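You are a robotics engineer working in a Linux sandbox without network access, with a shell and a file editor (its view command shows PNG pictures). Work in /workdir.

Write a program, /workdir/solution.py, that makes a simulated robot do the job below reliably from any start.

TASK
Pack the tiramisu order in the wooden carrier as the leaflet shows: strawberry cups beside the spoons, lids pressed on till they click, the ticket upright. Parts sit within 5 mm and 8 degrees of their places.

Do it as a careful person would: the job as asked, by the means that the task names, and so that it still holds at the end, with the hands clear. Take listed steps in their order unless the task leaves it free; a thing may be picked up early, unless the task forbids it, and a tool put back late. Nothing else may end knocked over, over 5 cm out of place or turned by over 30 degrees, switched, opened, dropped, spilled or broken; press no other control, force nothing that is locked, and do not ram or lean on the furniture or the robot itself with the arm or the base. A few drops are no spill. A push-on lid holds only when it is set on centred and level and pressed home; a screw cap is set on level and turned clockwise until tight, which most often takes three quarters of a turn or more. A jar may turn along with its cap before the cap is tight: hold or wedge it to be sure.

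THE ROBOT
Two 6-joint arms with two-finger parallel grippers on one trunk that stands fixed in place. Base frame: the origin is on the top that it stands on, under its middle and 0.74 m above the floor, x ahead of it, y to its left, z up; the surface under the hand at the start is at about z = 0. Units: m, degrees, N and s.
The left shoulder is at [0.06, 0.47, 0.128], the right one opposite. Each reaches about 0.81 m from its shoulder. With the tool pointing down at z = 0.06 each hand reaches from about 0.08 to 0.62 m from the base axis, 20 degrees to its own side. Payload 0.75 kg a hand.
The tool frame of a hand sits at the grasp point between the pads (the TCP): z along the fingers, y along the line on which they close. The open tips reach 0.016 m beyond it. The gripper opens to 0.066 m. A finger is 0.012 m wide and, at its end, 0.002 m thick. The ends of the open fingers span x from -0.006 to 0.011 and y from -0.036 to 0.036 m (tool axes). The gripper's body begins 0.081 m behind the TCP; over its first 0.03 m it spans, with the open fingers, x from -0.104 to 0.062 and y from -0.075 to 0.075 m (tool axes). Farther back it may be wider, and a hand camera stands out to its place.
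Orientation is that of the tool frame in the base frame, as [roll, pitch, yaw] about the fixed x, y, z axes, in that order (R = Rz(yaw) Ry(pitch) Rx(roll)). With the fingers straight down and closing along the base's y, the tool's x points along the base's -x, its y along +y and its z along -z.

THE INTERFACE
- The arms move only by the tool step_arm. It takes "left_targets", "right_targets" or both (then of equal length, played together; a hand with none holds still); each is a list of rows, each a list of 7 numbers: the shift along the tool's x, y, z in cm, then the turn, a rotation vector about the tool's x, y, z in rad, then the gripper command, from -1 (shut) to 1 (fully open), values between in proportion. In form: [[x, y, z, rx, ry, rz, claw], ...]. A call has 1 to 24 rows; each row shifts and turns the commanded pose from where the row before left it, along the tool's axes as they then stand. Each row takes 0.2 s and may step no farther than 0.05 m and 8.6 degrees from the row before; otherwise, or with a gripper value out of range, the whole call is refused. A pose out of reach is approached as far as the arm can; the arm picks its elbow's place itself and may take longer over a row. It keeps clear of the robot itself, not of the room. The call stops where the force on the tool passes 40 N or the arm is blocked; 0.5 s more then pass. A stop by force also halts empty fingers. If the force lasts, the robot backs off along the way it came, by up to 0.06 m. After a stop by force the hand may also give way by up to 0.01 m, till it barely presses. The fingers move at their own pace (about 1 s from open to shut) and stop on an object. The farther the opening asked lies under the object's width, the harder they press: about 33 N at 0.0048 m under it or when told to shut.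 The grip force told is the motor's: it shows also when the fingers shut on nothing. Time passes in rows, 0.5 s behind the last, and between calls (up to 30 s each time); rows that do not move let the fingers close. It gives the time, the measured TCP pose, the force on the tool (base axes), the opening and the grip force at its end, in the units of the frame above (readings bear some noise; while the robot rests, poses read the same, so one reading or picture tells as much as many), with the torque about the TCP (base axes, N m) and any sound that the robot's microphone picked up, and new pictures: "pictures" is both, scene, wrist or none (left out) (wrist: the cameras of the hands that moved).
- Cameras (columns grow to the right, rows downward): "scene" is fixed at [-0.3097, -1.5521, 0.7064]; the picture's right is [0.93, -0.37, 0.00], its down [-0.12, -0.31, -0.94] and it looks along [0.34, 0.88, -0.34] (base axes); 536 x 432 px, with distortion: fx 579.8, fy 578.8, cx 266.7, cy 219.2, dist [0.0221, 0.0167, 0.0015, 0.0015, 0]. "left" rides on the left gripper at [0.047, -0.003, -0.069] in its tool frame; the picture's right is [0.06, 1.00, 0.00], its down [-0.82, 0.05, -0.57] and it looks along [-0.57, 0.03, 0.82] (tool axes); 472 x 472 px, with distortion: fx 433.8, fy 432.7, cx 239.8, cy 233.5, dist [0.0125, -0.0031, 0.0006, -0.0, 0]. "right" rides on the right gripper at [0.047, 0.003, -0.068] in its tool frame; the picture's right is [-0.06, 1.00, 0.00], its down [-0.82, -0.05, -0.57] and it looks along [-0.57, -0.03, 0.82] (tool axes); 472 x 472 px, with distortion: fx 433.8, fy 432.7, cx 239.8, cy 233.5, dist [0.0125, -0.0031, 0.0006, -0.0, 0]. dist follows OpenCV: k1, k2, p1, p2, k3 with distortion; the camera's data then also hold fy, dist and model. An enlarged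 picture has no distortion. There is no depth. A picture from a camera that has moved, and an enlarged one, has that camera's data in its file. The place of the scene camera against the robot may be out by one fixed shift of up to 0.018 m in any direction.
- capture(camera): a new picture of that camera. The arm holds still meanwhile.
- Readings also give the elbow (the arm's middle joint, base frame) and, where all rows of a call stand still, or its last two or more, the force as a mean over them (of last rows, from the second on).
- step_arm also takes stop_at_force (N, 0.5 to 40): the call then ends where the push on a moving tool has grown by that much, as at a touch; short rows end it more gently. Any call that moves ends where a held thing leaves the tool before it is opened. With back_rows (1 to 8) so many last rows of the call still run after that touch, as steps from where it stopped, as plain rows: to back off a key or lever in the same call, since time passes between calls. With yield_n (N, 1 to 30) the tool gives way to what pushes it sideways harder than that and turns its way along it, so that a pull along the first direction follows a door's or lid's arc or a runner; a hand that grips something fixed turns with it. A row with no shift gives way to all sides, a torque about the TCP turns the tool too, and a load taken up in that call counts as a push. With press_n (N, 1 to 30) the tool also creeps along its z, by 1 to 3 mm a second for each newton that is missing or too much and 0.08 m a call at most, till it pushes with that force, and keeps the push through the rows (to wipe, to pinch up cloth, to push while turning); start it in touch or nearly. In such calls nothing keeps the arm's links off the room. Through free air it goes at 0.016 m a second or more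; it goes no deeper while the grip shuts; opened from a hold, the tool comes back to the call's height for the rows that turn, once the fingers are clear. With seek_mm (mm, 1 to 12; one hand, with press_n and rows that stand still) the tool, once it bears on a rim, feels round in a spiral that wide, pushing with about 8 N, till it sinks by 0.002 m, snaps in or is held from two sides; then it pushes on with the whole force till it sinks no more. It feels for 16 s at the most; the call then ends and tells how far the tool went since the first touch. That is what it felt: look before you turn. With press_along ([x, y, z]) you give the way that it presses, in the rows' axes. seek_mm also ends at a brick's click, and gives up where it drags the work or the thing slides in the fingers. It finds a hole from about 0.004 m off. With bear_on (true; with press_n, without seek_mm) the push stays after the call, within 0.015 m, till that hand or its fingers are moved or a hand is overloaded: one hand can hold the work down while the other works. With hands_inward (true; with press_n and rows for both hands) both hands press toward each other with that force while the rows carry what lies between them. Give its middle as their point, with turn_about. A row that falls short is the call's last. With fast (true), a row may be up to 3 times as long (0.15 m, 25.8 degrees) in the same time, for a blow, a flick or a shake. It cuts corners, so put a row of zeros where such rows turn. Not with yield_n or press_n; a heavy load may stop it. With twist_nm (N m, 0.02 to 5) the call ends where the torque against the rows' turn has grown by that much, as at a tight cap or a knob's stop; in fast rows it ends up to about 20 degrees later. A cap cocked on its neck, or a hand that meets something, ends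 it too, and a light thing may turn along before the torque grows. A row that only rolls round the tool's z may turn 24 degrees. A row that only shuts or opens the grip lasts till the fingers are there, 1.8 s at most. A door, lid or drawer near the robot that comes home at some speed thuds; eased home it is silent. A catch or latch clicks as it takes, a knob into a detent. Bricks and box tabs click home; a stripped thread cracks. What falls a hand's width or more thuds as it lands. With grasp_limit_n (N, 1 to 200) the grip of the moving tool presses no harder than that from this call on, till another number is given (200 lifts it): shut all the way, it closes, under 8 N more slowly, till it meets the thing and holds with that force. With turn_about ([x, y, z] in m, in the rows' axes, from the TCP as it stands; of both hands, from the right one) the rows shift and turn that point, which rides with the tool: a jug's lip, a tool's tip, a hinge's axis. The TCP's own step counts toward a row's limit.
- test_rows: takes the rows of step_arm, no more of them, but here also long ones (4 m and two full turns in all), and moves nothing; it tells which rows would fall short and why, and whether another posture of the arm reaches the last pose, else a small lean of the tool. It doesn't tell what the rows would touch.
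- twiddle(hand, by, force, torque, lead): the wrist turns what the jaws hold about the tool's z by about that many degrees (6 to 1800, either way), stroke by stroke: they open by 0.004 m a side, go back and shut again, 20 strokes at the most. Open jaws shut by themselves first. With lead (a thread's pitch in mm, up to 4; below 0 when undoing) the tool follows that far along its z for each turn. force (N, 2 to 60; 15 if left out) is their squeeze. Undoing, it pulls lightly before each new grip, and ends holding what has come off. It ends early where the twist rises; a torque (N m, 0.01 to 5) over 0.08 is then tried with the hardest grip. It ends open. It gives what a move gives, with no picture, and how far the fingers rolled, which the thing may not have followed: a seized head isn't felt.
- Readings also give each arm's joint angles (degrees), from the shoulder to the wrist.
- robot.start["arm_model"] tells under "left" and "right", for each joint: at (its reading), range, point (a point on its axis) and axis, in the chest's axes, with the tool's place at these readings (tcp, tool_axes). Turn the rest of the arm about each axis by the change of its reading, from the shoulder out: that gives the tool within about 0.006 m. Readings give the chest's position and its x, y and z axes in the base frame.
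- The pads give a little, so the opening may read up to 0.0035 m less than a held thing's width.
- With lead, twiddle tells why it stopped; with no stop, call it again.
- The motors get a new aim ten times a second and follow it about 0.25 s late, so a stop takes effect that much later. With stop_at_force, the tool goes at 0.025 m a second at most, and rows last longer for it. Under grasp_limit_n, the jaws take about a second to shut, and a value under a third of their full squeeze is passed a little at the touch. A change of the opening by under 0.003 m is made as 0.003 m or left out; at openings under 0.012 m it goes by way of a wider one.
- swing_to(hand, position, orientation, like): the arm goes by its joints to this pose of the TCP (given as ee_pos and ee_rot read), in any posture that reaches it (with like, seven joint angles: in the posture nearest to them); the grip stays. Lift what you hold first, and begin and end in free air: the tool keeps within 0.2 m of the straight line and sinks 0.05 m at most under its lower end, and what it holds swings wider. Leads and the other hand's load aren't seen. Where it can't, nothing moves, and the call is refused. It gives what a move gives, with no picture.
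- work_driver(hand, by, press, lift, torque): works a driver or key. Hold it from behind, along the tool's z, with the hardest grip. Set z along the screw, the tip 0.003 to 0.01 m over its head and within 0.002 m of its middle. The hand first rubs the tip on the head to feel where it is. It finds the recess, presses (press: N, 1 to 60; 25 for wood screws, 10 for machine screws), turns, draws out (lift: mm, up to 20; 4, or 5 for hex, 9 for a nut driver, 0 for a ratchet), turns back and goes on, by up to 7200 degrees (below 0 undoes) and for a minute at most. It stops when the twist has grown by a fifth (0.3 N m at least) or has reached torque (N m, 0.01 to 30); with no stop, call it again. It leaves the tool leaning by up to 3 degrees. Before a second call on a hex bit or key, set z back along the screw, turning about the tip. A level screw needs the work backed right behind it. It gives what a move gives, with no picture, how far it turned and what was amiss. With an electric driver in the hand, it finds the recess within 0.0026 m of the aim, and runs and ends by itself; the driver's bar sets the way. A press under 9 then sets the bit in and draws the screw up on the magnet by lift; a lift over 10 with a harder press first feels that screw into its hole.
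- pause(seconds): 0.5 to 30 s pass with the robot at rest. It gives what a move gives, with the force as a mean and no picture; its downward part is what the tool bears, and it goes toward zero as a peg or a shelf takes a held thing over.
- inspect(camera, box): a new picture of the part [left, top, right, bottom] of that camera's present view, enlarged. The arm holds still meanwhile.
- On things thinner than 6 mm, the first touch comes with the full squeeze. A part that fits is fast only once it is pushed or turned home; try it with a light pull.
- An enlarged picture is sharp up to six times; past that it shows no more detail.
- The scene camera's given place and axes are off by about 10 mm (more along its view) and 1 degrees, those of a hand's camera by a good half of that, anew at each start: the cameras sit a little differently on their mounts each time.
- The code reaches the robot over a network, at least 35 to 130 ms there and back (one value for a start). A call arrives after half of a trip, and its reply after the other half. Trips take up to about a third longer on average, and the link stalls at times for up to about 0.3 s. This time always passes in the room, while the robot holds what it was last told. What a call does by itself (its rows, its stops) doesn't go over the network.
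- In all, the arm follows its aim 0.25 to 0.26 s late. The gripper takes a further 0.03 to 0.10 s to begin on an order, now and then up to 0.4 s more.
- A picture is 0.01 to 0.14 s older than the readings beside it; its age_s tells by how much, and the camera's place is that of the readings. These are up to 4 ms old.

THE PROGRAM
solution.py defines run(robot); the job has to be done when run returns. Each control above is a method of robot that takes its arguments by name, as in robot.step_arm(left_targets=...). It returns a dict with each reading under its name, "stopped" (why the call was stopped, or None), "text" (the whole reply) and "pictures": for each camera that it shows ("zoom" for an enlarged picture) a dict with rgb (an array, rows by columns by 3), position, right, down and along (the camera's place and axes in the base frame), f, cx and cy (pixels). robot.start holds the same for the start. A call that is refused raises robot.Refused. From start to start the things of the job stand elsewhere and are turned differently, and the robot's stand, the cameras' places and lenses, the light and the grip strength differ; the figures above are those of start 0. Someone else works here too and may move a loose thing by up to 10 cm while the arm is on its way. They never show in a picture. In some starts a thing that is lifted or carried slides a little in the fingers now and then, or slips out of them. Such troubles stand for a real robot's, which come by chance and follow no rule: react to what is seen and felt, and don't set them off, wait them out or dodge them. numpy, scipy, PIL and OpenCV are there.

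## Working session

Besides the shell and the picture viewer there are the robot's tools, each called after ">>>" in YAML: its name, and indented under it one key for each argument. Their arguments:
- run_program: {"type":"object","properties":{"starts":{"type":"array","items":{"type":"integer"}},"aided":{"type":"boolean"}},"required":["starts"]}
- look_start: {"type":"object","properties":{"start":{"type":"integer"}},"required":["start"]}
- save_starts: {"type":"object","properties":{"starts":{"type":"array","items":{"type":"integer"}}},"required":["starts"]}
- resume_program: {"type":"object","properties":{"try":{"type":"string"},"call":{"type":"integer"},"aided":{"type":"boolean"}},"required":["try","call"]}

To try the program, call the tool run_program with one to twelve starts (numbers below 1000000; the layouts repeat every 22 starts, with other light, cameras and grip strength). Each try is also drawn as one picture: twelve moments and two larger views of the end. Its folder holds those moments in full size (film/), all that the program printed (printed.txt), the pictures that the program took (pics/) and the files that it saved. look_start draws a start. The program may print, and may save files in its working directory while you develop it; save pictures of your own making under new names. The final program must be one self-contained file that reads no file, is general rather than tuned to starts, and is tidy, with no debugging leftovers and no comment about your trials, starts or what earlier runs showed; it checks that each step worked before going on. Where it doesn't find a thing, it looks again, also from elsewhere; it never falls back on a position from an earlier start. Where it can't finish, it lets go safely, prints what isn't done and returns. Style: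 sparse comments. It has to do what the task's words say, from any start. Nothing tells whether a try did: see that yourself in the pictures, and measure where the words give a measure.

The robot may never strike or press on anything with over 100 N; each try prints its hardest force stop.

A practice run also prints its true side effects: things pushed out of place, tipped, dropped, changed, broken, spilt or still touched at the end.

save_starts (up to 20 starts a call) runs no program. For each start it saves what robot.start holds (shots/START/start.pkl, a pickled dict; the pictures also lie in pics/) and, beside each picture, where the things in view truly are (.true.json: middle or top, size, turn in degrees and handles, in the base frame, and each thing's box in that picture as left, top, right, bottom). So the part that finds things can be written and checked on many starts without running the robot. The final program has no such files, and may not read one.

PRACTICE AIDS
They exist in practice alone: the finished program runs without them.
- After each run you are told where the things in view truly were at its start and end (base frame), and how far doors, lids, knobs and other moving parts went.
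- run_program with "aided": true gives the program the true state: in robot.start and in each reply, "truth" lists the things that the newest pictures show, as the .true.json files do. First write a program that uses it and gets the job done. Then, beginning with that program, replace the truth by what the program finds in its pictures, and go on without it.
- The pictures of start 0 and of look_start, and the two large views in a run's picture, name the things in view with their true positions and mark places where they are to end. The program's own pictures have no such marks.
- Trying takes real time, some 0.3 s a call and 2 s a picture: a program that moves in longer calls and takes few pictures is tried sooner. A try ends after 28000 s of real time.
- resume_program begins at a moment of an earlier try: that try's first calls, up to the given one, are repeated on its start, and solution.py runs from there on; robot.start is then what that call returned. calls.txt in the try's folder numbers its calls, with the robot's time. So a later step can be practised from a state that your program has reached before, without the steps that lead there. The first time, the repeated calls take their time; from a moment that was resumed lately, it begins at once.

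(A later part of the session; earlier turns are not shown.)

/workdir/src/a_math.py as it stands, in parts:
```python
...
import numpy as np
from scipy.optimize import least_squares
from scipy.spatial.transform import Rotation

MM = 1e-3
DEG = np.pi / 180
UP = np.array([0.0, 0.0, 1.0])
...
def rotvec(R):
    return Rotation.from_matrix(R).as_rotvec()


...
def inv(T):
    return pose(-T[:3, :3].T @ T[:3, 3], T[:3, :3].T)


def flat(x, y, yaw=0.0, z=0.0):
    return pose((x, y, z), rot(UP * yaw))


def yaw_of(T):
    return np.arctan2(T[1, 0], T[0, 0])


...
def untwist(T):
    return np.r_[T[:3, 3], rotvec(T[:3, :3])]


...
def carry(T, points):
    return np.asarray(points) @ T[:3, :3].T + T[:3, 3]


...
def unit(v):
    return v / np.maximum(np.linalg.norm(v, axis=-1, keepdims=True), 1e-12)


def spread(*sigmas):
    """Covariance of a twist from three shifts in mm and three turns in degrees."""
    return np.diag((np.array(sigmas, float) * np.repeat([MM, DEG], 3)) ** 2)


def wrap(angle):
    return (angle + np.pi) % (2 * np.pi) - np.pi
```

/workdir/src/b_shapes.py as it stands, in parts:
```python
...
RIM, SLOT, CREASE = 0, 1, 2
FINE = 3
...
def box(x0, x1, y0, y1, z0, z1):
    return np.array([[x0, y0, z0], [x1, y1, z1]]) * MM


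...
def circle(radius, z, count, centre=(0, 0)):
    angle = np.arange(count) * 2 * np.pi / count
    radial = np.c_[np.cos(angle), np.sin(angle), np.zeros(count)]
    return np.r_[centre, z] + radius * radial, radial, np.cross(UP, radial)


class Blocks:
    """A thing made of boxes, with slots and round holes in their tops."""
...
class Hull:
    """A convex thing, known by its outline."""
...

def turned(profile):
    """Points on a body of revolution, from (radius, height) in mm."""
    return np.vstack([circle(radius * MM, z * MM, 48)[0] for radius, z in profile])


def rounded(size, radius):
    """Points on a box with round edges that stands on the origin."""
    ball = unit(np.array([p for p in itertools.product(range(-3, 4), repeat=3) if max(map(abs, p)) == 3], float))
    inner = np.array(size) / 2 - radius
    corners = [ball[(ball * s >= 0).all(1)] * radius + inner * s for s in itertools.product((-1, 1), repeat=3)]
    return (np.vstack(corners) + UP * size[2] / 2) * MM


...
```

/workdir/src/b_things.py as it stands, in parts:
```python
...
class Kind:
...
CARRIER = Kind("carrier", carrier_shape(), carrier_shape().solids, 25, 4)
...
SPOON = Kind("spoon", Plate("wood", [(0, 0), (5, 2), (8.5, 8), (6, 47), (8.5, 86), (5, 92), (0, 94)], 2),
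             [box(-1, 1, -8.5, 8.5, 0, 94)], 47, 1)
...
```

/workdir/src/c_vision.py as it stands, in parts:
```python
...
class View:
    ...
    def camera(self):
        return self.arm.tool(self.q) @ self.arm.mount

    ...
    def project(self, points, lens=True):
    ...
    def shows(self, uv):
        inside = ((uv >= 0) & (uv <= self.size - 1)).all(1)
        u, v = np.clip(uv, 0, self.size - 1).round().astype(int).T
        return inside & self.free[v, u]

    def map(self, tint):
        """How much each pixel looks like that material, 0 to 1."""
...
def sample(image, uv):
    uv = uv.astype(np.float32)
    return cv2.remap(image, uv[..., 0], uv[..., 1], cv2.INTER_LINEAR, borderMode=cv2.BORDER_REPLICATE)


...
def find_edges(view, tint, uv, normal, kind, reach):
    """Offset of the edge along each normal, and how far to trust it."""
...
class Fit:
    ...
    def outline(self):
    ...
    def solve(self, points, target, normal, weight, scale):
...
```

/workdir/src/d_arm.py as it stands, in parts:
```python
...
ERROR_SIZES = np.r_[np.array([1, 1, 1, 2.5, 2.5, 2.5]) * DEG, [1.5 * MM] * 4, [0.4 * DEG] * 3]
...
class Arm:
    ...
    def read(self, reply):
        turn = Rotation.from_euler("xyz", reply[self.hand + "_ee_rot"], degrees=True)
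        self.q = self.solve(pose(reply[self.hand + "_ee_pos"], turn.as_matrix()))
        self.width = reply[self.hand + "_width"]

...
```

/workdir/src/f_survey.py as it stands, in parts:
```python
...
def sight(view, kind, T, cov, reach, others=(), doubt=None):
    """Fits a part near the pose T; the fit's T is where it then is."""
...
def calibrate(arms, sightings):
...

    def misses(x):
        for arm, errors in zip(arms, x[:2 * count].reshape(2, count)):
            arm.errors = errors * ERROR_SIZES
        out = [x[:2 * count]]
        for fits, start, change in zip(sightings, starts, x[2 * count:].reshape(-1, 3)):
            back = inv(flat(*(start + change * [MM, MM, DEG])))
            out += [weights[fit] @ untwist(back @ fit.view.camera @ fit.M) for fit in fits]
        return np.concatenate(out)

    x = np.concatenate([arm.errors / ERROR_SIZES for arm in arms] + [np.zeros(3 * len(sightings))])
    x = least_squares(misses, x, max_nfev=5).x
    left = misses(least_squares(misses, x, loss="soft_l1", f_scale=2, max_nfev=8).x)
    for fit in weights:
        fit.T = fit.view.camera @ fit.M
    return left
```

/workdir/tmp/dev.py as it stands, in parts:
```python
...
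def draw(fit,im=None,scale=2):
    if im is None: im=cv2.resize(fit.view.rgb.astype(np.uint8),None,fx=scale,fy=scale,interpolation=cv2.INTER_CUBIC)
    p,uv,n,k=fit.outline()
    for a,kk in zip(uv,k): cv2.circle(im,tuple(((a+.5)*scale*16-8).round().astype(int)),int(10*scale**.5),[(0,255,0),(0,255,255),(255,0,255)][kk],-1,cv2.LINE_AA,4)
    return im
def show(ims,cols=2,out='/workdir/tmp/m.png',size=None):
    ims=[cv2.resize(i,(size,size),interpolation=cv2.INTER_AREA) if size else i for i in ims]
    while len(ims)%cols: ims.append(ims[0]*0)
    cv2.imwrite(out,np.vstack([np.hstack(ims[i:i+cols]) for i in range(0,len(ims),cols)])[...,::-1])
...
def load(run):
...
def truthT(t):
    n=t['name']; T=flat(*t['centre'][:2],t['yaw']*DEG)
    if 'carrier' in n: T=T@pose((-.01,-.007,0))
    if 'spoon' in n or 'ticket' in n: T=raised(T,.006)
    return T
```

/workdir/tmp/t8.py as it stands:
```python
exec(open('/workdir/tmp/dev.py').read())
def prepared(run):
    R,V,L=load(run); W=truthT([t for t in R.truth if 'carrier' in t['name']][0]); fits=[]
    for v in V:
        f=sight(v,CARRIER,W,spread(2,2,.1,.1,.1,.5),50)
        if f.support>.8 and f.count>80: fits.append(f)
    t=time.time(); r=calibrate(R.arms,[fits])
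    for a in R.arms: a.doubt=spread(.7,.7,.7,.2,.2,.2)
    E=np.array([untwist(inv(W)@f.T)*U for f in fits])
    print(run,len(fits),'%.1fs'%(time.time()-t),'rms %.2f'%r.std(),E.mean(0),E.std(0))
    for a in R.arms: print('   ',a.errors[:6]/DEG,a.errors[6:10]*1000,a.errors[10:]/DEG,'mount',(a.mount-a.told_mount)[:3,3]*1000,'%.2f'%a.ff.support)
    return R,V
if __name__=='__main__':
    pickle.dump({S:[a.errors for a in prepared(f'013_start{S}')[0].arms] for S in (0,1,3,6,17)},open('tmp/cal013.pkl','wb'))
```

View /workdir/tmp/m.png

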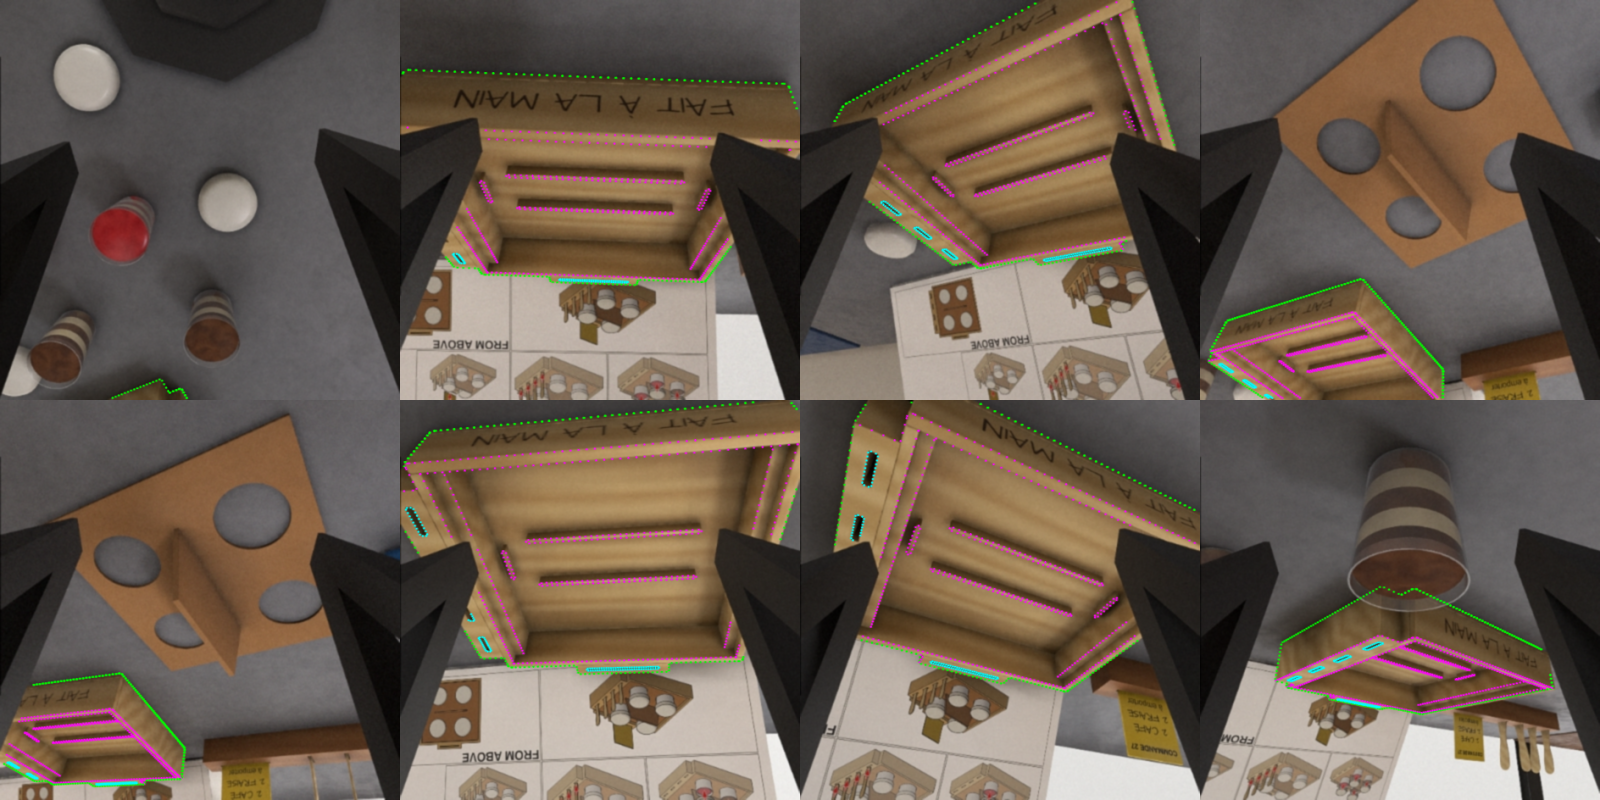

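```bash
cd /workdir; python3 - <<'E'
s=open('src/f_survey.py').read()
a=s.index("    def misses(x):")
s=s[:a]+'''    def misses(x):
        for arm, errors in zip(arms, x[:2 * count].reshape(2, count)):
            arm.errors = errors * ERROR_SIZES
        places = [inv(flat(*place)) for place in starts + x[2 * count:].reshape(-1, 3) * [20 * MM, 20 * MM, 5 * DEG]]
        return np.array([weights[fit] @ untwist(back @ fit.view.camera @ fit.M)
                         for fits, back in zip(sightings, places) for fit in fits])

    x = np.concatenate([arm.errors / ERROR_SIZES for arm in arms] + [np.zeros(3 * len(sightings))])
    for tolerance in (1e6, 100, 25, 15):
        miss = misses(x)
        trust = 1 / np.sqrt(1 + (miss ** 2).sum(1, keepdims=True) / tolerance)
        J = np.array([((misses(x + step) - miss) * trust).ravel() * 1e3 for step in np.eye(len(x)) * 1e-3]).T
        x = x - np.linalg.solve(J.T @ J + np.eye(len(x)), J.T @ (miss * trust).ravel() + x)
    miss = misses(x)
    for fit in weights:
        fit.T = fit.view.camera @ fit.M
    return miss
'''
open('src/f_survey.py','w').write(s)
s=open('src/a_math.py').read()
s=s.replace("from scipy.optimize import least_squares\n","")
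s=s.replace('''    return Rotation.from_matrix(R).as_rotvec()
''','''    axis = np.array([R[2, 1] - R[1, 2], R[0, 2] - R[2, 0], R[1, 0] - R[0, 1]]) / 2
    sine, cosine = np.linalg.norm(axis), (np.trace(R) - 1) / 2
    if cosine < -0.9:
        return Rotation.from_matrix(R).as_rotvec()
    return axis * (np.arctan2(sine, cosine) / sine if sine > 1e-12 else 1)
''')
open('src/a_math.py','w').write(s)
s=open('tmp/t8.py').read()
s=s.replace("f.support>.8 and f.count>80","f.support>.6 and f.count>80")
open('tmp/t8.py','w').write(s)
E
python3 tmp/t8.py
cat > tmp/shapefit.py <<'E'
__name__='x'
exec(open('/workdir/tmp/t8.py').read())
def data(starts=(0,1,3,6,17)):
    cal=pickle.load(open('/workdir/tmp/cal013.pkl','rb')); out=[]
    for S in starts:
        R,V,L=load(f'013_start{S}')
        for a,e in zip(R.arms,cal[S]): a.errors=e; a.doubt=spread(.7,.7,.7,.2,.2,.2)
        W=truthT([t for t in R.truth if 'carrier' in t['name']][0])
        fs=[f for f in (sight(v,CARRIER,W,spread(8,8,.1,.1,.1,1),30) for v in V[14:]) if f.support>.8 and f.count>150]
        T=flat(*np.median([f.T[:2,3] for f in fs],0),yaw_of(W)+np.median([wrap(yaw_of(f.T)-yaw_of(W)) for f in fs])); R.D=T@inv(W); out.append((R,V))
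    return out
def refine(make,p0,items,cov,tint=None,iters=3,minsup=.5,prior=3,reach=12,show_n=8,crop=None):
    names=list(p0); p=np.array([p0[n] for n in names],float); mk=lambda p:make(**dict(zip(names,p)))
    for it in range(iters):
        shape=mk(p); alts=[mk(p+e*.2) for e in np.eye(len(p))]; H=np.eye(len(p))/prior**2; g=H@(p-np.array(list(p0.values()))); sup=[]; fits=[]
        for k,(v,T) in enumerate(items):
            f=sight(v,Kind('',shape,None,0,1),T,cov,reach)
            if f.count<25 or f.support<minsup: continue
            sup.append(f.support); fits.append(f)
            pts,uv,n,kind=f.outline(); off,w=find_edges(v,shape.tint,uv,n,kind,FINE); w=w/(1+(off/1.2)**2)**2/4
            here=carry(f.M,pts); sl=n*v.f/here[:,2:]; sl=np.c_[sl,-(sl*here[:,:2]).sum(1)/here[:,2]]@f.M[:3,:3]; J=np.c_[sl,np.cross(pts,sl)]; K=[]
            for alt in alts:
                f.shape=alt; p2,uv2,n2,k2=f.outline()
                d=np.linalg.norm(pts[:,None]-p2[None],axis=2)*1000+3*np.linalg.norm(n[:,None]-n2[None],axis=2); j=d.argmin(1)
                x=((uv2[j]-uv)*unit(n+n2[j])).sum(1)/.2; K.append(np.where(np.abs(x)<8,x,0))
            f.shape=shape; K=np.array(K).T
            A=J.T@(J*w[:,None])+f.prior; B=J.T@(K*w[:,None]); b=-J.T@(w*off)+f.prior@untwist(inv(f.guess)@f.M)
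            H+=K.T@(K*w[:,None])-B.T@np.linalg.solve(A,B); g+=-K.T@(w*off)-B.T@np.linalg.solve(A,b)
        p=p-np.linalg.solve(H,g); print(it,len(sup),'sup %.2f'%np.mean(sup),' '.join(f'{n}={x:.2f}' for n,x in zip(names,p)))
    print('sd',np.sqrt(np.diag(np.linalg.inv(H))))
    return dict(zip(names,p)),fits
def crops(fits,n=8,size=400):
    fits=sorted(fits,key=lambda f:f.M[2,3])[:n]; ims=[]
    for f in fits:
        im=draw(f,scale=3); uv=f.outline()[1]*3; c=(uv.min(0)+uv.max(0))/2; h=int(max(uv.max(0)-uv.min(0))/2+30)
        ims.append(cv2.resize(cv2.getRectSubPix(im,(2*h,2*h),tuple(map(float,c))),(size,size),interpolation=cv2.INTER_AREA))
    return ims
def items(D,name,maxd=.45):
    out=[]
    for R,V in D:
        for t in R.truth:
            if name in t['name']:
                T=R.D@truthT(t)
                for v in V:
                    h=carry(inv(v.camera),[T[:3,3]+UP*t['size'][2]/2])
                    if 0.05<h[0,2] and np.linalg.norm(h)<maxd and v.shows(v.project(h))[0]: out.append((v,T))
    return out
E
cat > tmp/s1.py <<'E'
exec(open('/workdir/tmp/shapefit.py').read())
D=data()
def car(a=100,b=95,w=6,H=40,sx=120,sy=80,tx=40,ty=109,s0=107.8,s1=112.2,sl=9.8,t0=100.3,t1=103.7,tl=31.5,lx=86.5,lz=31,ry=21,rw=1.5,rl=60,rz=13,ex=78.5,p1=20,p2=60):
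    solids = [box(-a,a,-b,b,0,6), box(a, sx, -sy, sy, 0, H), box(-tx, tx, b, ty, 0, H)]
    for s in (-1, 1):
        solids += [np.sort(part * [s, s, 1], axis=0) for part in (box(a-w,a,-b,b,0,H), box(-a,a,b-w,b,0,H), box(lx,a-w,w-b,b-w,6,lz),box(-rl,rl,ry-rw,ry+rw,6,rz), box(ex-rw,ex+rw,-14,14,6,rz))]
    return Blocks("wood", solids, [box(s0,s1,y-sl,y+sl,0,H) for y in (-p2,-p1,p1,p2)]+[box(-tl,tl,t0,t1,0,H)])
import inspect
defaults=lambda f:{k:v.default for k,v in inspect.signature(f).parameters.items()}
flatcov=spread(3,3,.1,.1,.1,1)
refine(car,defaults(car),items(D,'carrier',.3)[::2],flatcov,iters=2,prior=1,minsup=.7)
def hol(a=92.5,b=87.5,t=3,fl=50,ft=2,H=58,hx=45,hy=50,r=23.7):
    return Blocks("card",[box(-a,a,-b,b,0,t),box(-fl,fl,-ft,ft,t,H)],holes=[np.array([x*hx,y*hy,r,0,t])*MM for x in(-1,1) for y in(-1,1)])
p,f1=refine(hol,defaults(hol),items(D,'holder',.35),flatcov)
def ice(l=150,w=36,h=24,r=4): return Hull('blue',rounded((l,w,h),r))
p,f2=refine(ice,defaults(ice),items(D,'ice',.3),flatcov)
def lid(r0=27,r1=28,r2=28,r3=26,r4=22,H=16.5): return Hull('white',turned([(r0,0),(r1,2),(r2,9),(r3,14),(r4,H)]))
p,f3=refine(lid,defaults(lid),items(D,'lid',.3),flatcov)
fs=[]
for n,tint in(('straw','red'),('coffee','cocoa')):
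    def cup(r=24,z=54): return Hull(tint,turned([(r,z)]))
    p,f4=refine(cup,defaults(cup),items(D,n,.35),flatcov); fs+=crops(f4,2)
show(crops(f1,3)+crops(f2,2)+crops(f3,3)+fs,4)
E
python3 tmp/s1.py
```

```text
013_start0 20 0.3s rms 0.84 [-1.14 -0.92 -0.17  0.09  0.02  0.75] [1.32 0.77 1.3  0.36 0.32 0.12]
    [-0.06  0.11 -0.29  1.02  1.2  -1.68] [ 0.02  0.36 -0.06  0.19] [ 0.08  0.14 -0.04] mount [ 8.25 -2.48 -2.11] 1.00
    [ 0.22  0.17 -0.01 -0.12 -0.2  -0.34] [-0.1  -0.47 -0.53 -0.81] [ 0.02 -0.04 -0.01] mount [-5.6   5.4  -1.99] 1.00
013_start1 18 0.2s rms 0.92 [-3.72 -1.32 -0.43  0.1  -0.01 -0.15] [0.47 0.97 1.   0.28 0.27 0.16]
    [ 0.28  0.01  0.2  -0.47 -0.89 -2.68] [-0.06  1.53  0.37 -0.01] [-0.15 -0.2  -0.07] mount [-1.27 -1.11 -8.41] 1.00
    [-0.75 -0.45  0.3   2.2  -0.94  0.08] [ 0.02 -1.58 -1.22 -0.99] [-0.25  0.19  0.  ] mount [  5.2   -6.7  -13.72] 1.00
013_start3 18 0.2s rms 0.71 [ 1.63  1.38 -0.7   0.03 -0.06 -0.14] [1.95 1.9  1.54 0.17 0.27 0.12]
    [-1.74  0.44 -0.47  3.92 -1.56 -3.  ] [-0.43  0.18 -0.31 -0.29] [ 0.31  0.12 -0.08] mount [-3.85 -8.74 -1.89] 1.00
    [-0.75  0.27 -0.51  0.72  1.61 -0.86] [ 0.24 -0.13  0.05 -0.51] [-0.02  0.11 -0.02] mount [ 2.02  4.38 -8.54] 1.00
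013_start6 19 0.2s rms 0.88 [ 6.12 -3.78  0.27 -0.09 -0.19  0.04] [0.72 0.6  1.49 0.23 0.39 0.18]
    [ 1.53 -0.51  0.48 -3.78 -1.58 -1.61] [ 0.14  3.33  0.41 -0.09] [ 0.18  0.38 -0.04] mount [-2.71  0.78 -0.46] 1.00
    [-0.99 -0.05 -0.44  3.88 -1.75 -0.9 ] [-0.05 -3.36 -0.33 -0.49] [-0.33  0.37 -0.02] mount [ 4.97 -4.3  -7.01] 1.00
013_start17 19 0.2s rms 0.93 [ 5.44  2.91 -0.61  0.08 -0.03 -0.52] [1.16 1.12 1.11 0.16 0.21 0.16]
    [ 1.02 -0.46  0.17 -4.74 -1.53  1.3 ] [ 0.08  1.78 -0.27  0.59] [0.02 0.09 0.03] mount [  3.36   1.03 -10.61] 1.00
    [-0.47 -0.11  0.35 -0.45  0.36 -3.3 ] [ 0.1  -1.59 -0.22 -0.99] [-0.06 -0.04 -0.08] mount [ 4.24  3.71 -5.75] 1.00
0 25 sup 0.94 a=100.18 b=95.17 w=5.87 H=39.61 sx=120.44 sy=80.17 tx=40.05 ty=109.33 s0=108.34 s1=112.56 sl=9.78 t0=100.61 t1=104.11 tl=31.57 lx=86.29 lz=30.54 ry=21.06 rw=1.41 rl=59.95 rz=12.45 ex=78.75 p1=20.05 p2=60.13
1 25 sup 0.94 a=100.20 b=95.18 w=5.83 H=39.56 sx=120.49 sy=80.20 tx=40.06 ty=109.37 s0=108.40 s1=112.61 sl=9.77 t0=100.65 t1=104.16 tl=31.58 lx=86.27 lz=30.44 ry=21.07 rw=1.40 rl=59.92 rz=12.37 ex=78.80 p1=20.05 p2=60.14
sd [0.1  0.09 0.05 0.09 0.12 0.12 0.13 0.13 0.11 0.11 0.08 0.11 0.12 0.22 0.1  0.17 0.07 0.08 0.31 0.17 0.19 0.12 0.13]
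0 12 sup 0.74 a=92.77 b=87.73 t=2.20 fl=50.32 ft=1.94 H=57.40 hx=44.27 hy=49.58 r=23.86
1 12 sup 0.78 a=92.92 b=87.88 t=1.76 fl=50.44 ft=1.94 H=57.06 hx=43.19 hy=48.89 r=24.22
2 12 sup 0.85 a=93.10 b=88.06 t=1.24 fl=50.55 ft=1.94 H=56.67 hx=42.45 hy=48.44 r=24.67
sd [0.26 0.25 0.67 1.22 0.11 0.58 0.18 0.18 0.12]
0 10 sup 0.97 l=150.17 w=36.01 h=24.50 r=5.07
1 10 sup 1.00 l=150.29 w=36.04 h=24.75 r=5.34
2 10 sup 1.00 l=150.32 w=36.04 h=24.85 r=5.42
sd [0.43 0.23 0.59 0.5 ]
0 10 sup 0.79 r0=27.30 r1=28.11 r2=28.07 r3=25.96 r4=22.19 H=16.96
1 10 sup 0.83 r0=27.58 r1=28.17 r2=28.10 r3=25.89 r4=22.70 H=16.70
2 10 sup 0.82 r0=27.78 r1=28.21 r2=28.12 r3=25.79 r4=23.30 H=16.24
sd [0.19 0.08 0.06 0.12 1.04 0.78]
0 8 sup 0.75 r=23.89 z=55.33
1 9 sup 0.74 r=23.79 z=56.10
2 9 sup 0.75 r=23.65 z=57.14
sd [0.13 0.9 ]
0 7 sup 0.83 r=24.04 z=54.83
1 7 sup 0.81 r=24.06 z=54.76
2 7 sup 0.81 r=24.07 z=54.74
sd [0.24 1.48]
```

View /workdir/tmp/m.png

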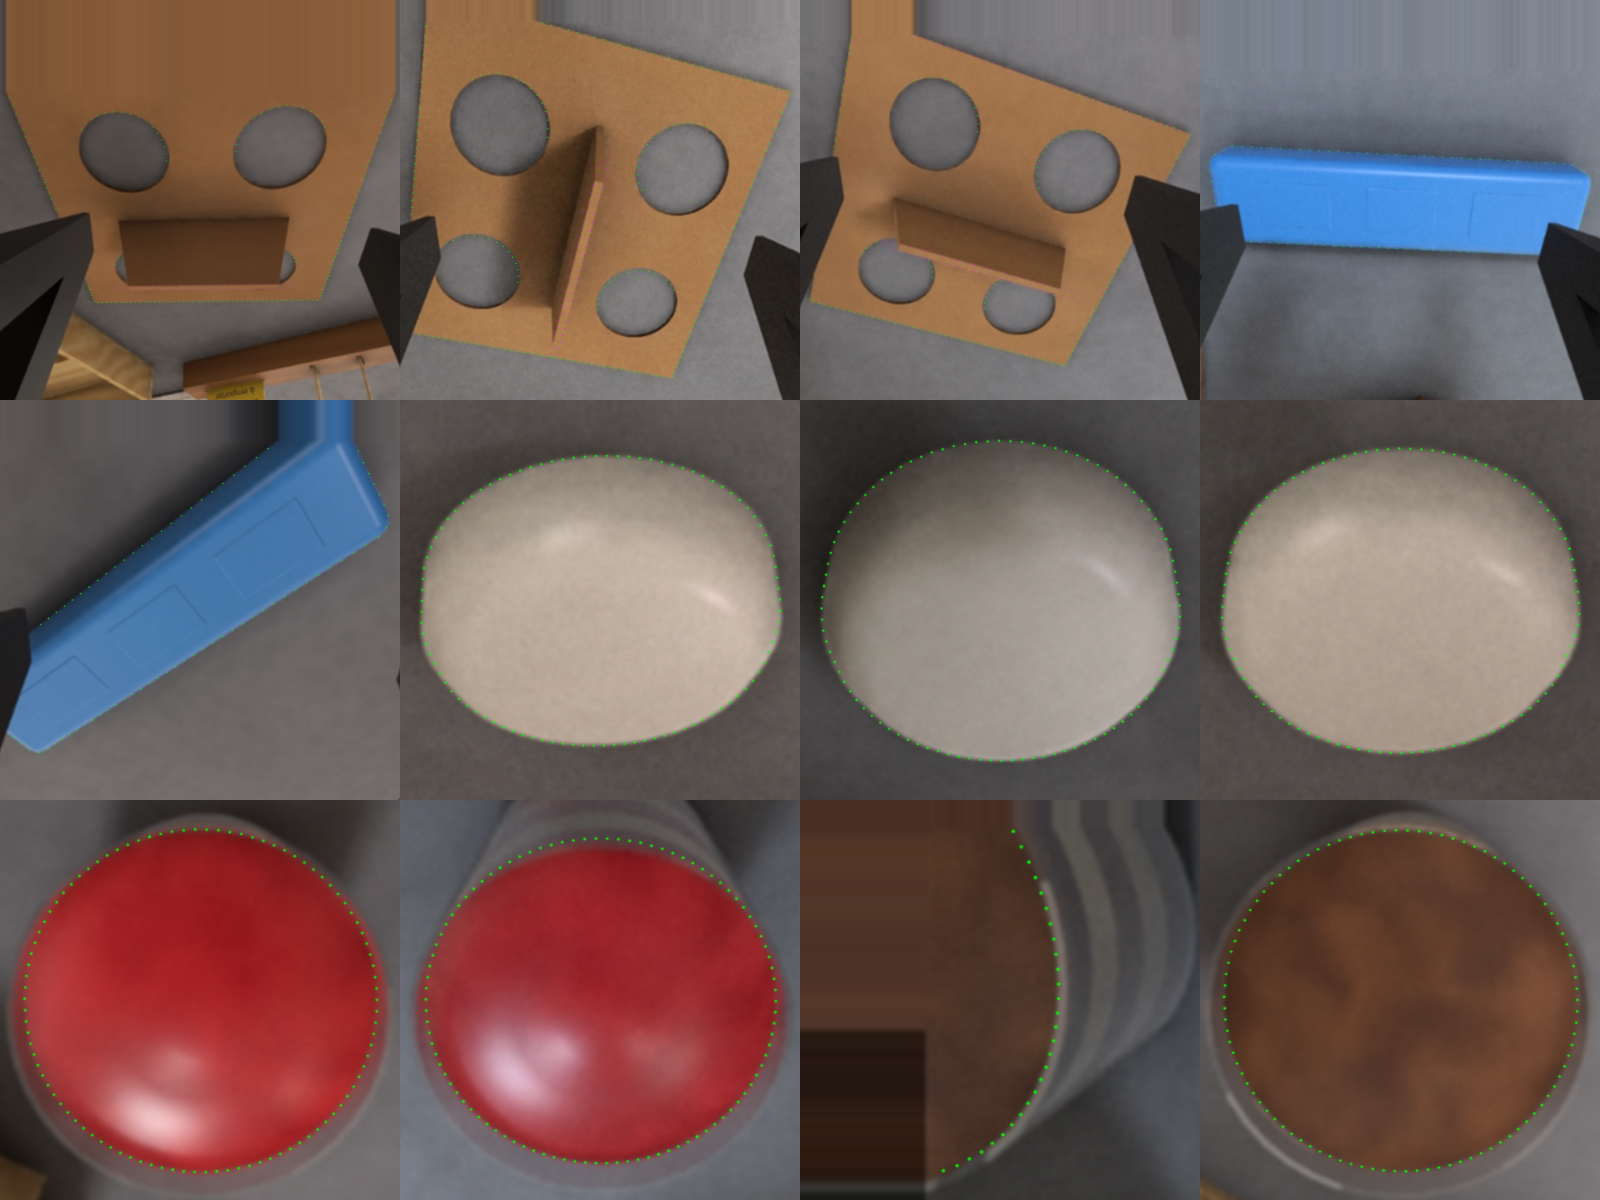

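```bash
cd /workdir; python3 - <<'E'
s=open('src/b_shapes.py').read()
s=s.replace('''def turned(profile):''','''class Topping:
    """What shows of a dessert's top through the mouth of its clear cup."""

    def __init__(self, tint, top, mouth):
        self.tint, self.rings = tint, np.array([top, mouth]) * MM

    def edges(self, eye):
        rows = []
        for (radius, z), (other_radius, other_z) in (self.rings, self.rings[::-1]):
            points, radial, along = circle(radius, z, 90)
            through = eye + (points - eye) * (other_z - eye[2]) / (z - eye[2])
            keep = np.hypot(*through[:, :2].T) < other_radius
            rows.append((points[keep], along[keep], radial[keep], np.full(keep.sum(), RIM)))
        return map(np.concatenate, zip(*rows))


def turned(profile):''')
open('src/b_shapes.py','w').write(s)
E
cat > tmp/s2.py <<'E'
exec(open('/workdir/tmp/shapefit.py').read())
D=data()
import inspect
defaults=lambda f:{k:v.default for k,v in inspect.signature(f).parameters.items()}
flatcov=spread(3,3,.1,.1,.1,1)
def hol(a=92.5,b=87.5,t=2.5,fl=50,H=58,hx=42,hy=48,r=25.2):
    return Blocks("card",[box(-a,a,-b,b,t-.5,t),box(-fl,fl,-2,2,t,H)],holes=[np.array([x*hx,y*hy,r,t-.1,t])*MM for x in(-1,1) for y in(-1,1)])
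p,f1=refine(hol,defaults(hol),items(D,'holder',.35),flatcov)
fs=[]
for n,tint in(('straw','red'),('coffee','cocoa')):
    def cup(r=24,z=54,R=24.7): return Topping(tint,(r,z),(R,60))
    p,f4=refine(cup,defaults(cup),items(D,n,.35),flatcov,iters=4); f4=sorted(f4,key=lambda f:abs(inv(f.M)[2,3]-.054)/np.linalg.norm(f.M[:3,3])); fs+=crops(f4[:2],2)
def tic(w=60,t=2,h=85): return Hull('yellow',rounded((w,t,h),0))
p,f2=refine(tic,defaults(tic),items(D,'ticket',.3),spread(2,2,.1,3,.5,1),minsup=.3)
def rack(w=20,a=-140,b=140,h=30): return Blocks('card',[box(-w,w,a,b,0,h)])
it=[]
for R,V in D:
    t=[t for t in R.truth if 'ticket' in t['name']][0]; T=R.D@flat(round(t['centre'][0]/.05)*.05,t['centre'][1]+.09)
    it+=[(v,T) for v in V if v.arm.hand=='left' and np.linalg.norm(v.camera[:3,3]-T[:3,3])<.4]
p,f3=refine(rack,defaults(rack),it,spread(1,1,.1,.1,.1,.3),minsup=.2,prior=10,iters=4)
ims=[]
for R,V in D[:2]:
  for v in V:
    h=[t for t in R.truth if 'spoon' in t['name']]
    if v.arm.hand=='left' and v.i>48 and len(ims)<4 and v.i in(49,53):
        im=None
        for t in h:
            f=sight(v,SPOON,R.D@truthT(t),spread(1,1,.1,3,2,3),12); im=draw(f,im)
        ims.append(cv2.resize(im[:600,170:770],(400,400),interpolation=cv2.INTER_AREA))
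show(fs+crops(f2,2)+crops(f3,2)+ims,4)
E
python3 tmp/s2.py
```

```text
0 12 sup 0.94 a=92.30 b=87.30 t=3.50 fl=50.10 H=58.47 hx=41.98 hy=47.95 r=24.56
1 12 sup 1.00 a=92.27 b=87.27 t=3.63 fl=50.12 H=58.53 hx=41.96 hy=47.93 r=24.52
2 12 sup 1.00 a=92.27 b=87.27 t=3.63 fl=50.13 H=58.52 hx=41.96 hy=47.93 r=24.52
sd [0.39 0.37 1.08 1.2  0.88 0.18 0.21 0.11]
0 9 sup 0.88 r=24.15 z=53.86 R=24.78
1 9 sup 0.90 r=24.19 z=53.80 R=24.78
2 9 sup 0.90 r=24.21 z=53.79 R=24.77
3 9 sup 0.90 r=24.22 z=53.78 R=24.77
sd [0.11 0.36 0.19]
0 12 sup 0.83 r=24.11 z=54.00 R=24.79
1 12 sup 0.83 r=24.13 z=53.97 R=24.83
2 12 sup 0.83 r=24.13 z=53.97 R=24.82
3 12 sup 0.83 r=24.13 z=53.96 R=24.82
sd [0.09 0.26 0.25]
0 10 sup 0.63 w=60.18 t=1.72 h=85.61
1 10 sup 0.62 w=60.22 t=1.61 h=85.69
2 10 sup 0.62 w=60.24 t=1.55 h=85.72
sd [0.36 0.66 0.67]
0 25 sup 0.47 w=19.44 a=-138.86 b=139.96 h=29.91
1 24 sup 0.48 w=19.18 a=-138.63 b=140.09 h=29.90
2 24 sup 0.48 w=18.89 a=-138.64 b=140.18 h=29.88
3 23 sup 0.49 w=18.61 a=-138.67 b=140.21 h=29.87
sd [0.14 0.49 1.84 0.14]
```

View /workdir/tmp/m.png

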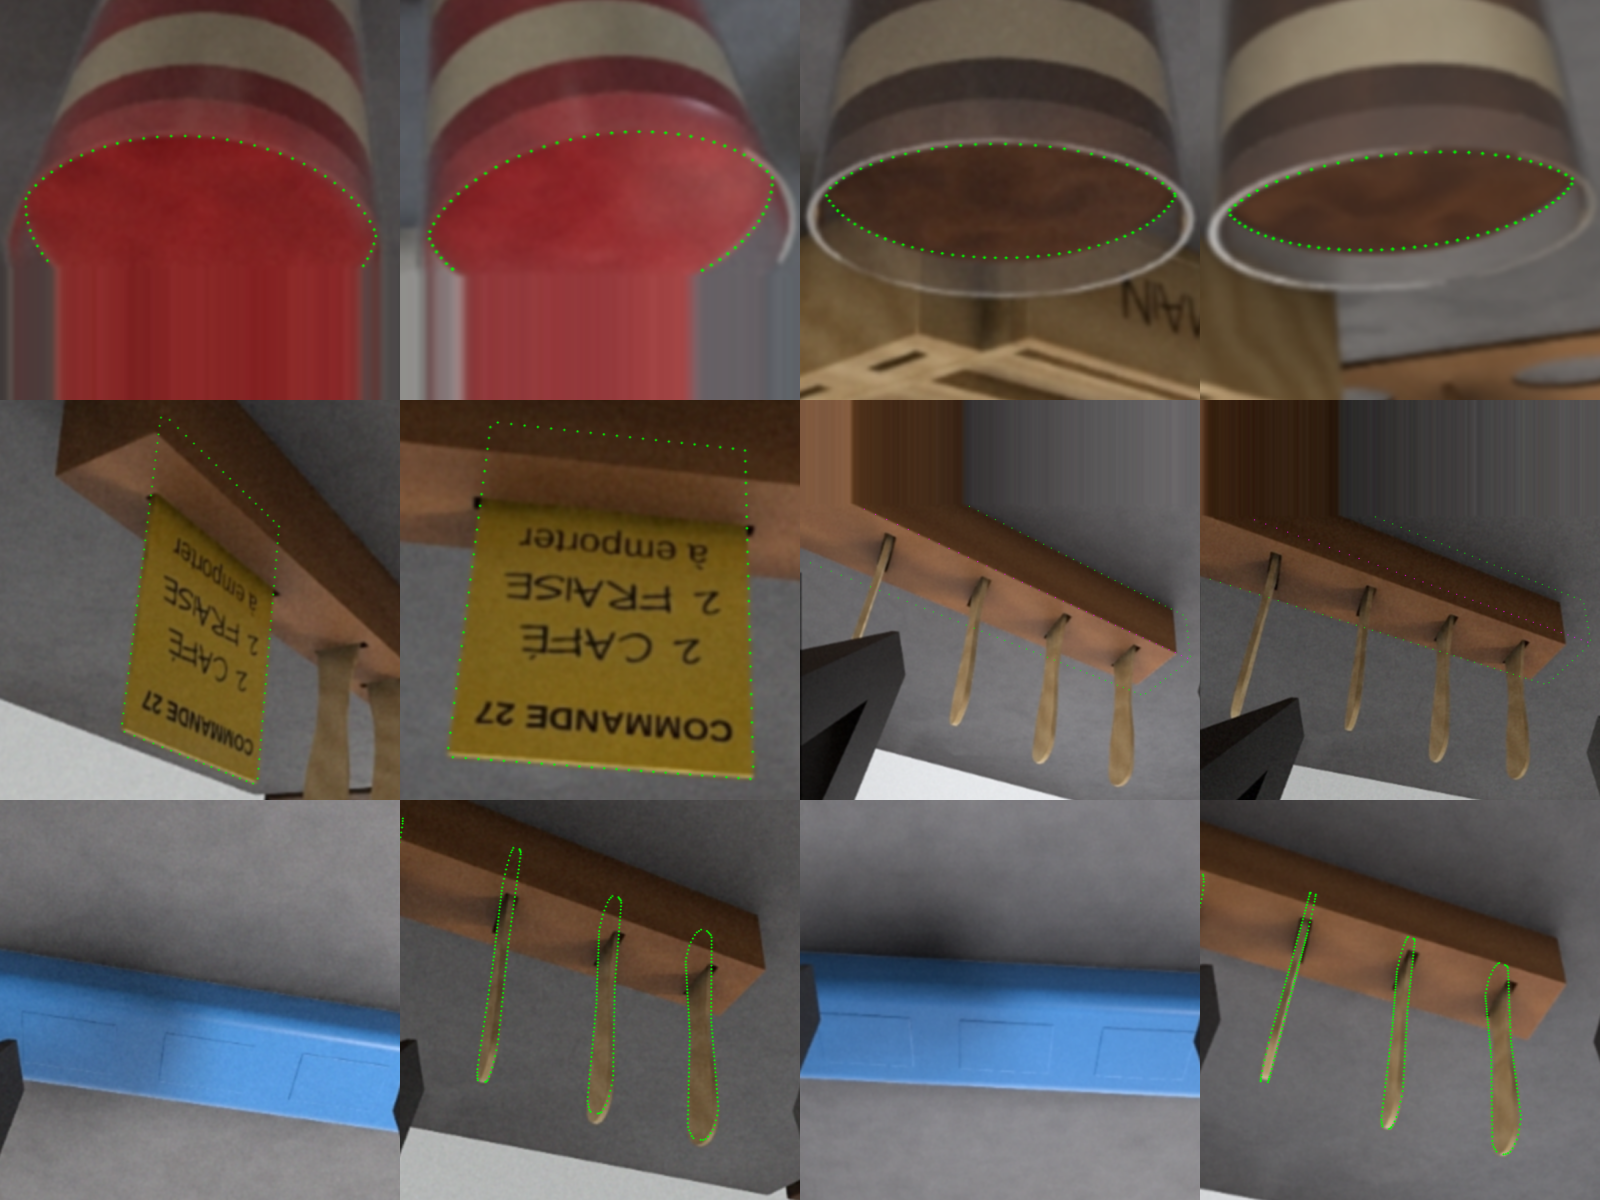

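```bash
cd /workdir; cat > tmp/s3.py <<'E'
exec(open('/workdir/tmp/shapefit.py').read())
D=data()
import inspect
defaults=lambda f:{k:v.default for k,v in inspect.signature(f).parameters.items()}
def rack(w=15,a=-137,b=133,h=30): return Blocks('card',[box(-w,w,a,b,0,h)])
it=[]
for R,V in D:
    t=[t for t in R.truth if 'ticket' in t['name']][0]; T=R.D@flat(round(t['centre'][0]/.05)*.05,t['centre'][1]+.09)
    it+=[(v,T) for v in V if v.arm.hand=='left' and np.linalg.norm(v.camera[:3,3]-T[:3,3])<.4]
p,f3=refine(rack,defaults(rack),it,spread(1,1,.1,.1,.1,.3),minsup=.2,prior=10,iters=4)
c=[]
for v,T in items(D,'spoon',.3):
    e=carry(inv(T),v.camera[:3,3])-[0,0,.06]; c.append((abs(e[0])/np.linalg.norm(e)**2,v,T))
c.sort(key=lambda x:-x[0]); ims=[]
for s,v,T in c[:7]:
    y,z=np.meshgrid(np.arange(-20,20,.2),np.arange(105,0,-.2)); P=np.c_[y.ravel()*0,y.ravel(),z.ravel()]*MM
    im=sample(v.rgb,v.project(carry(inv(v.camera)@T,P)).reshape(*y.shape,2)); im=np.clip(im*1.5,0,255).astype(np.uint8)
    for k in range(0,105,10): cv2.line(im,(0,(105-k)*5),(12,(105-k)*5),(0,255,0)); cv2.putText(im,str(k),(12,(105-k)*5+4),0,.4,(0,255,0))
    for k in range(-15,16,5): cv2.line(im,(100+k*5,0),(100+k*5,15),(0,255,0))
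    ims.append(im)
show(ims,7)
E
python3 tmp/s3.py; ls start0/pics; python3 -c "
import json
for t in json.load(open('runs/013_start0/truth.json')):
    if 'spoon' in t['name'] or 'rack' in t['name'] or 'leaf' in t['name']: print(t)" | tail -3
```

```text
0 29 sup 0.57 w=15.39 a=-138.65 b=131.84 h=29.87
1 31 sup 0.68 w=15.74 a=-139.26 b=131.05 h=29.89
2 31 sup 0.83 w=15.88 a=-139.27 b=130.79 h=29.88
3 31 sup 0.82 w=15.91 a=-139.26 b=130.78 h=29.86
sd [0.05 0.39 0.32 0.1 ]
000_left.json
000_left.png
000_right.json
000_right.png
000_scene.json
000_scene.png
{'name': 'wooden dessert spoon', 'centre': [0.502, 0.425, 0.053], 'size': [0.002, 0.017, 0.094], 'yaw': -90.0, 'tilt': 3, 'foot_top_z': [0.006, 0.1]}
{'name': 'wooden dessert spoon', 'centre': [0.497, 0.385, 0.053], 'size': [0.002, 0.017, 0.094], 'yaw': -90.0, 'tilt': 3, 'foot_top_z': [0.006, 0.1]}
{'name': 'wooden dessert spoon', 'centre': [0.502, 0.345, 0.053], 'size': [0.002, 0.017, 0.094], 'yaw': -90.0, 'tilt': 3, 'foot_top_z': [0.006, 0.1]}
```

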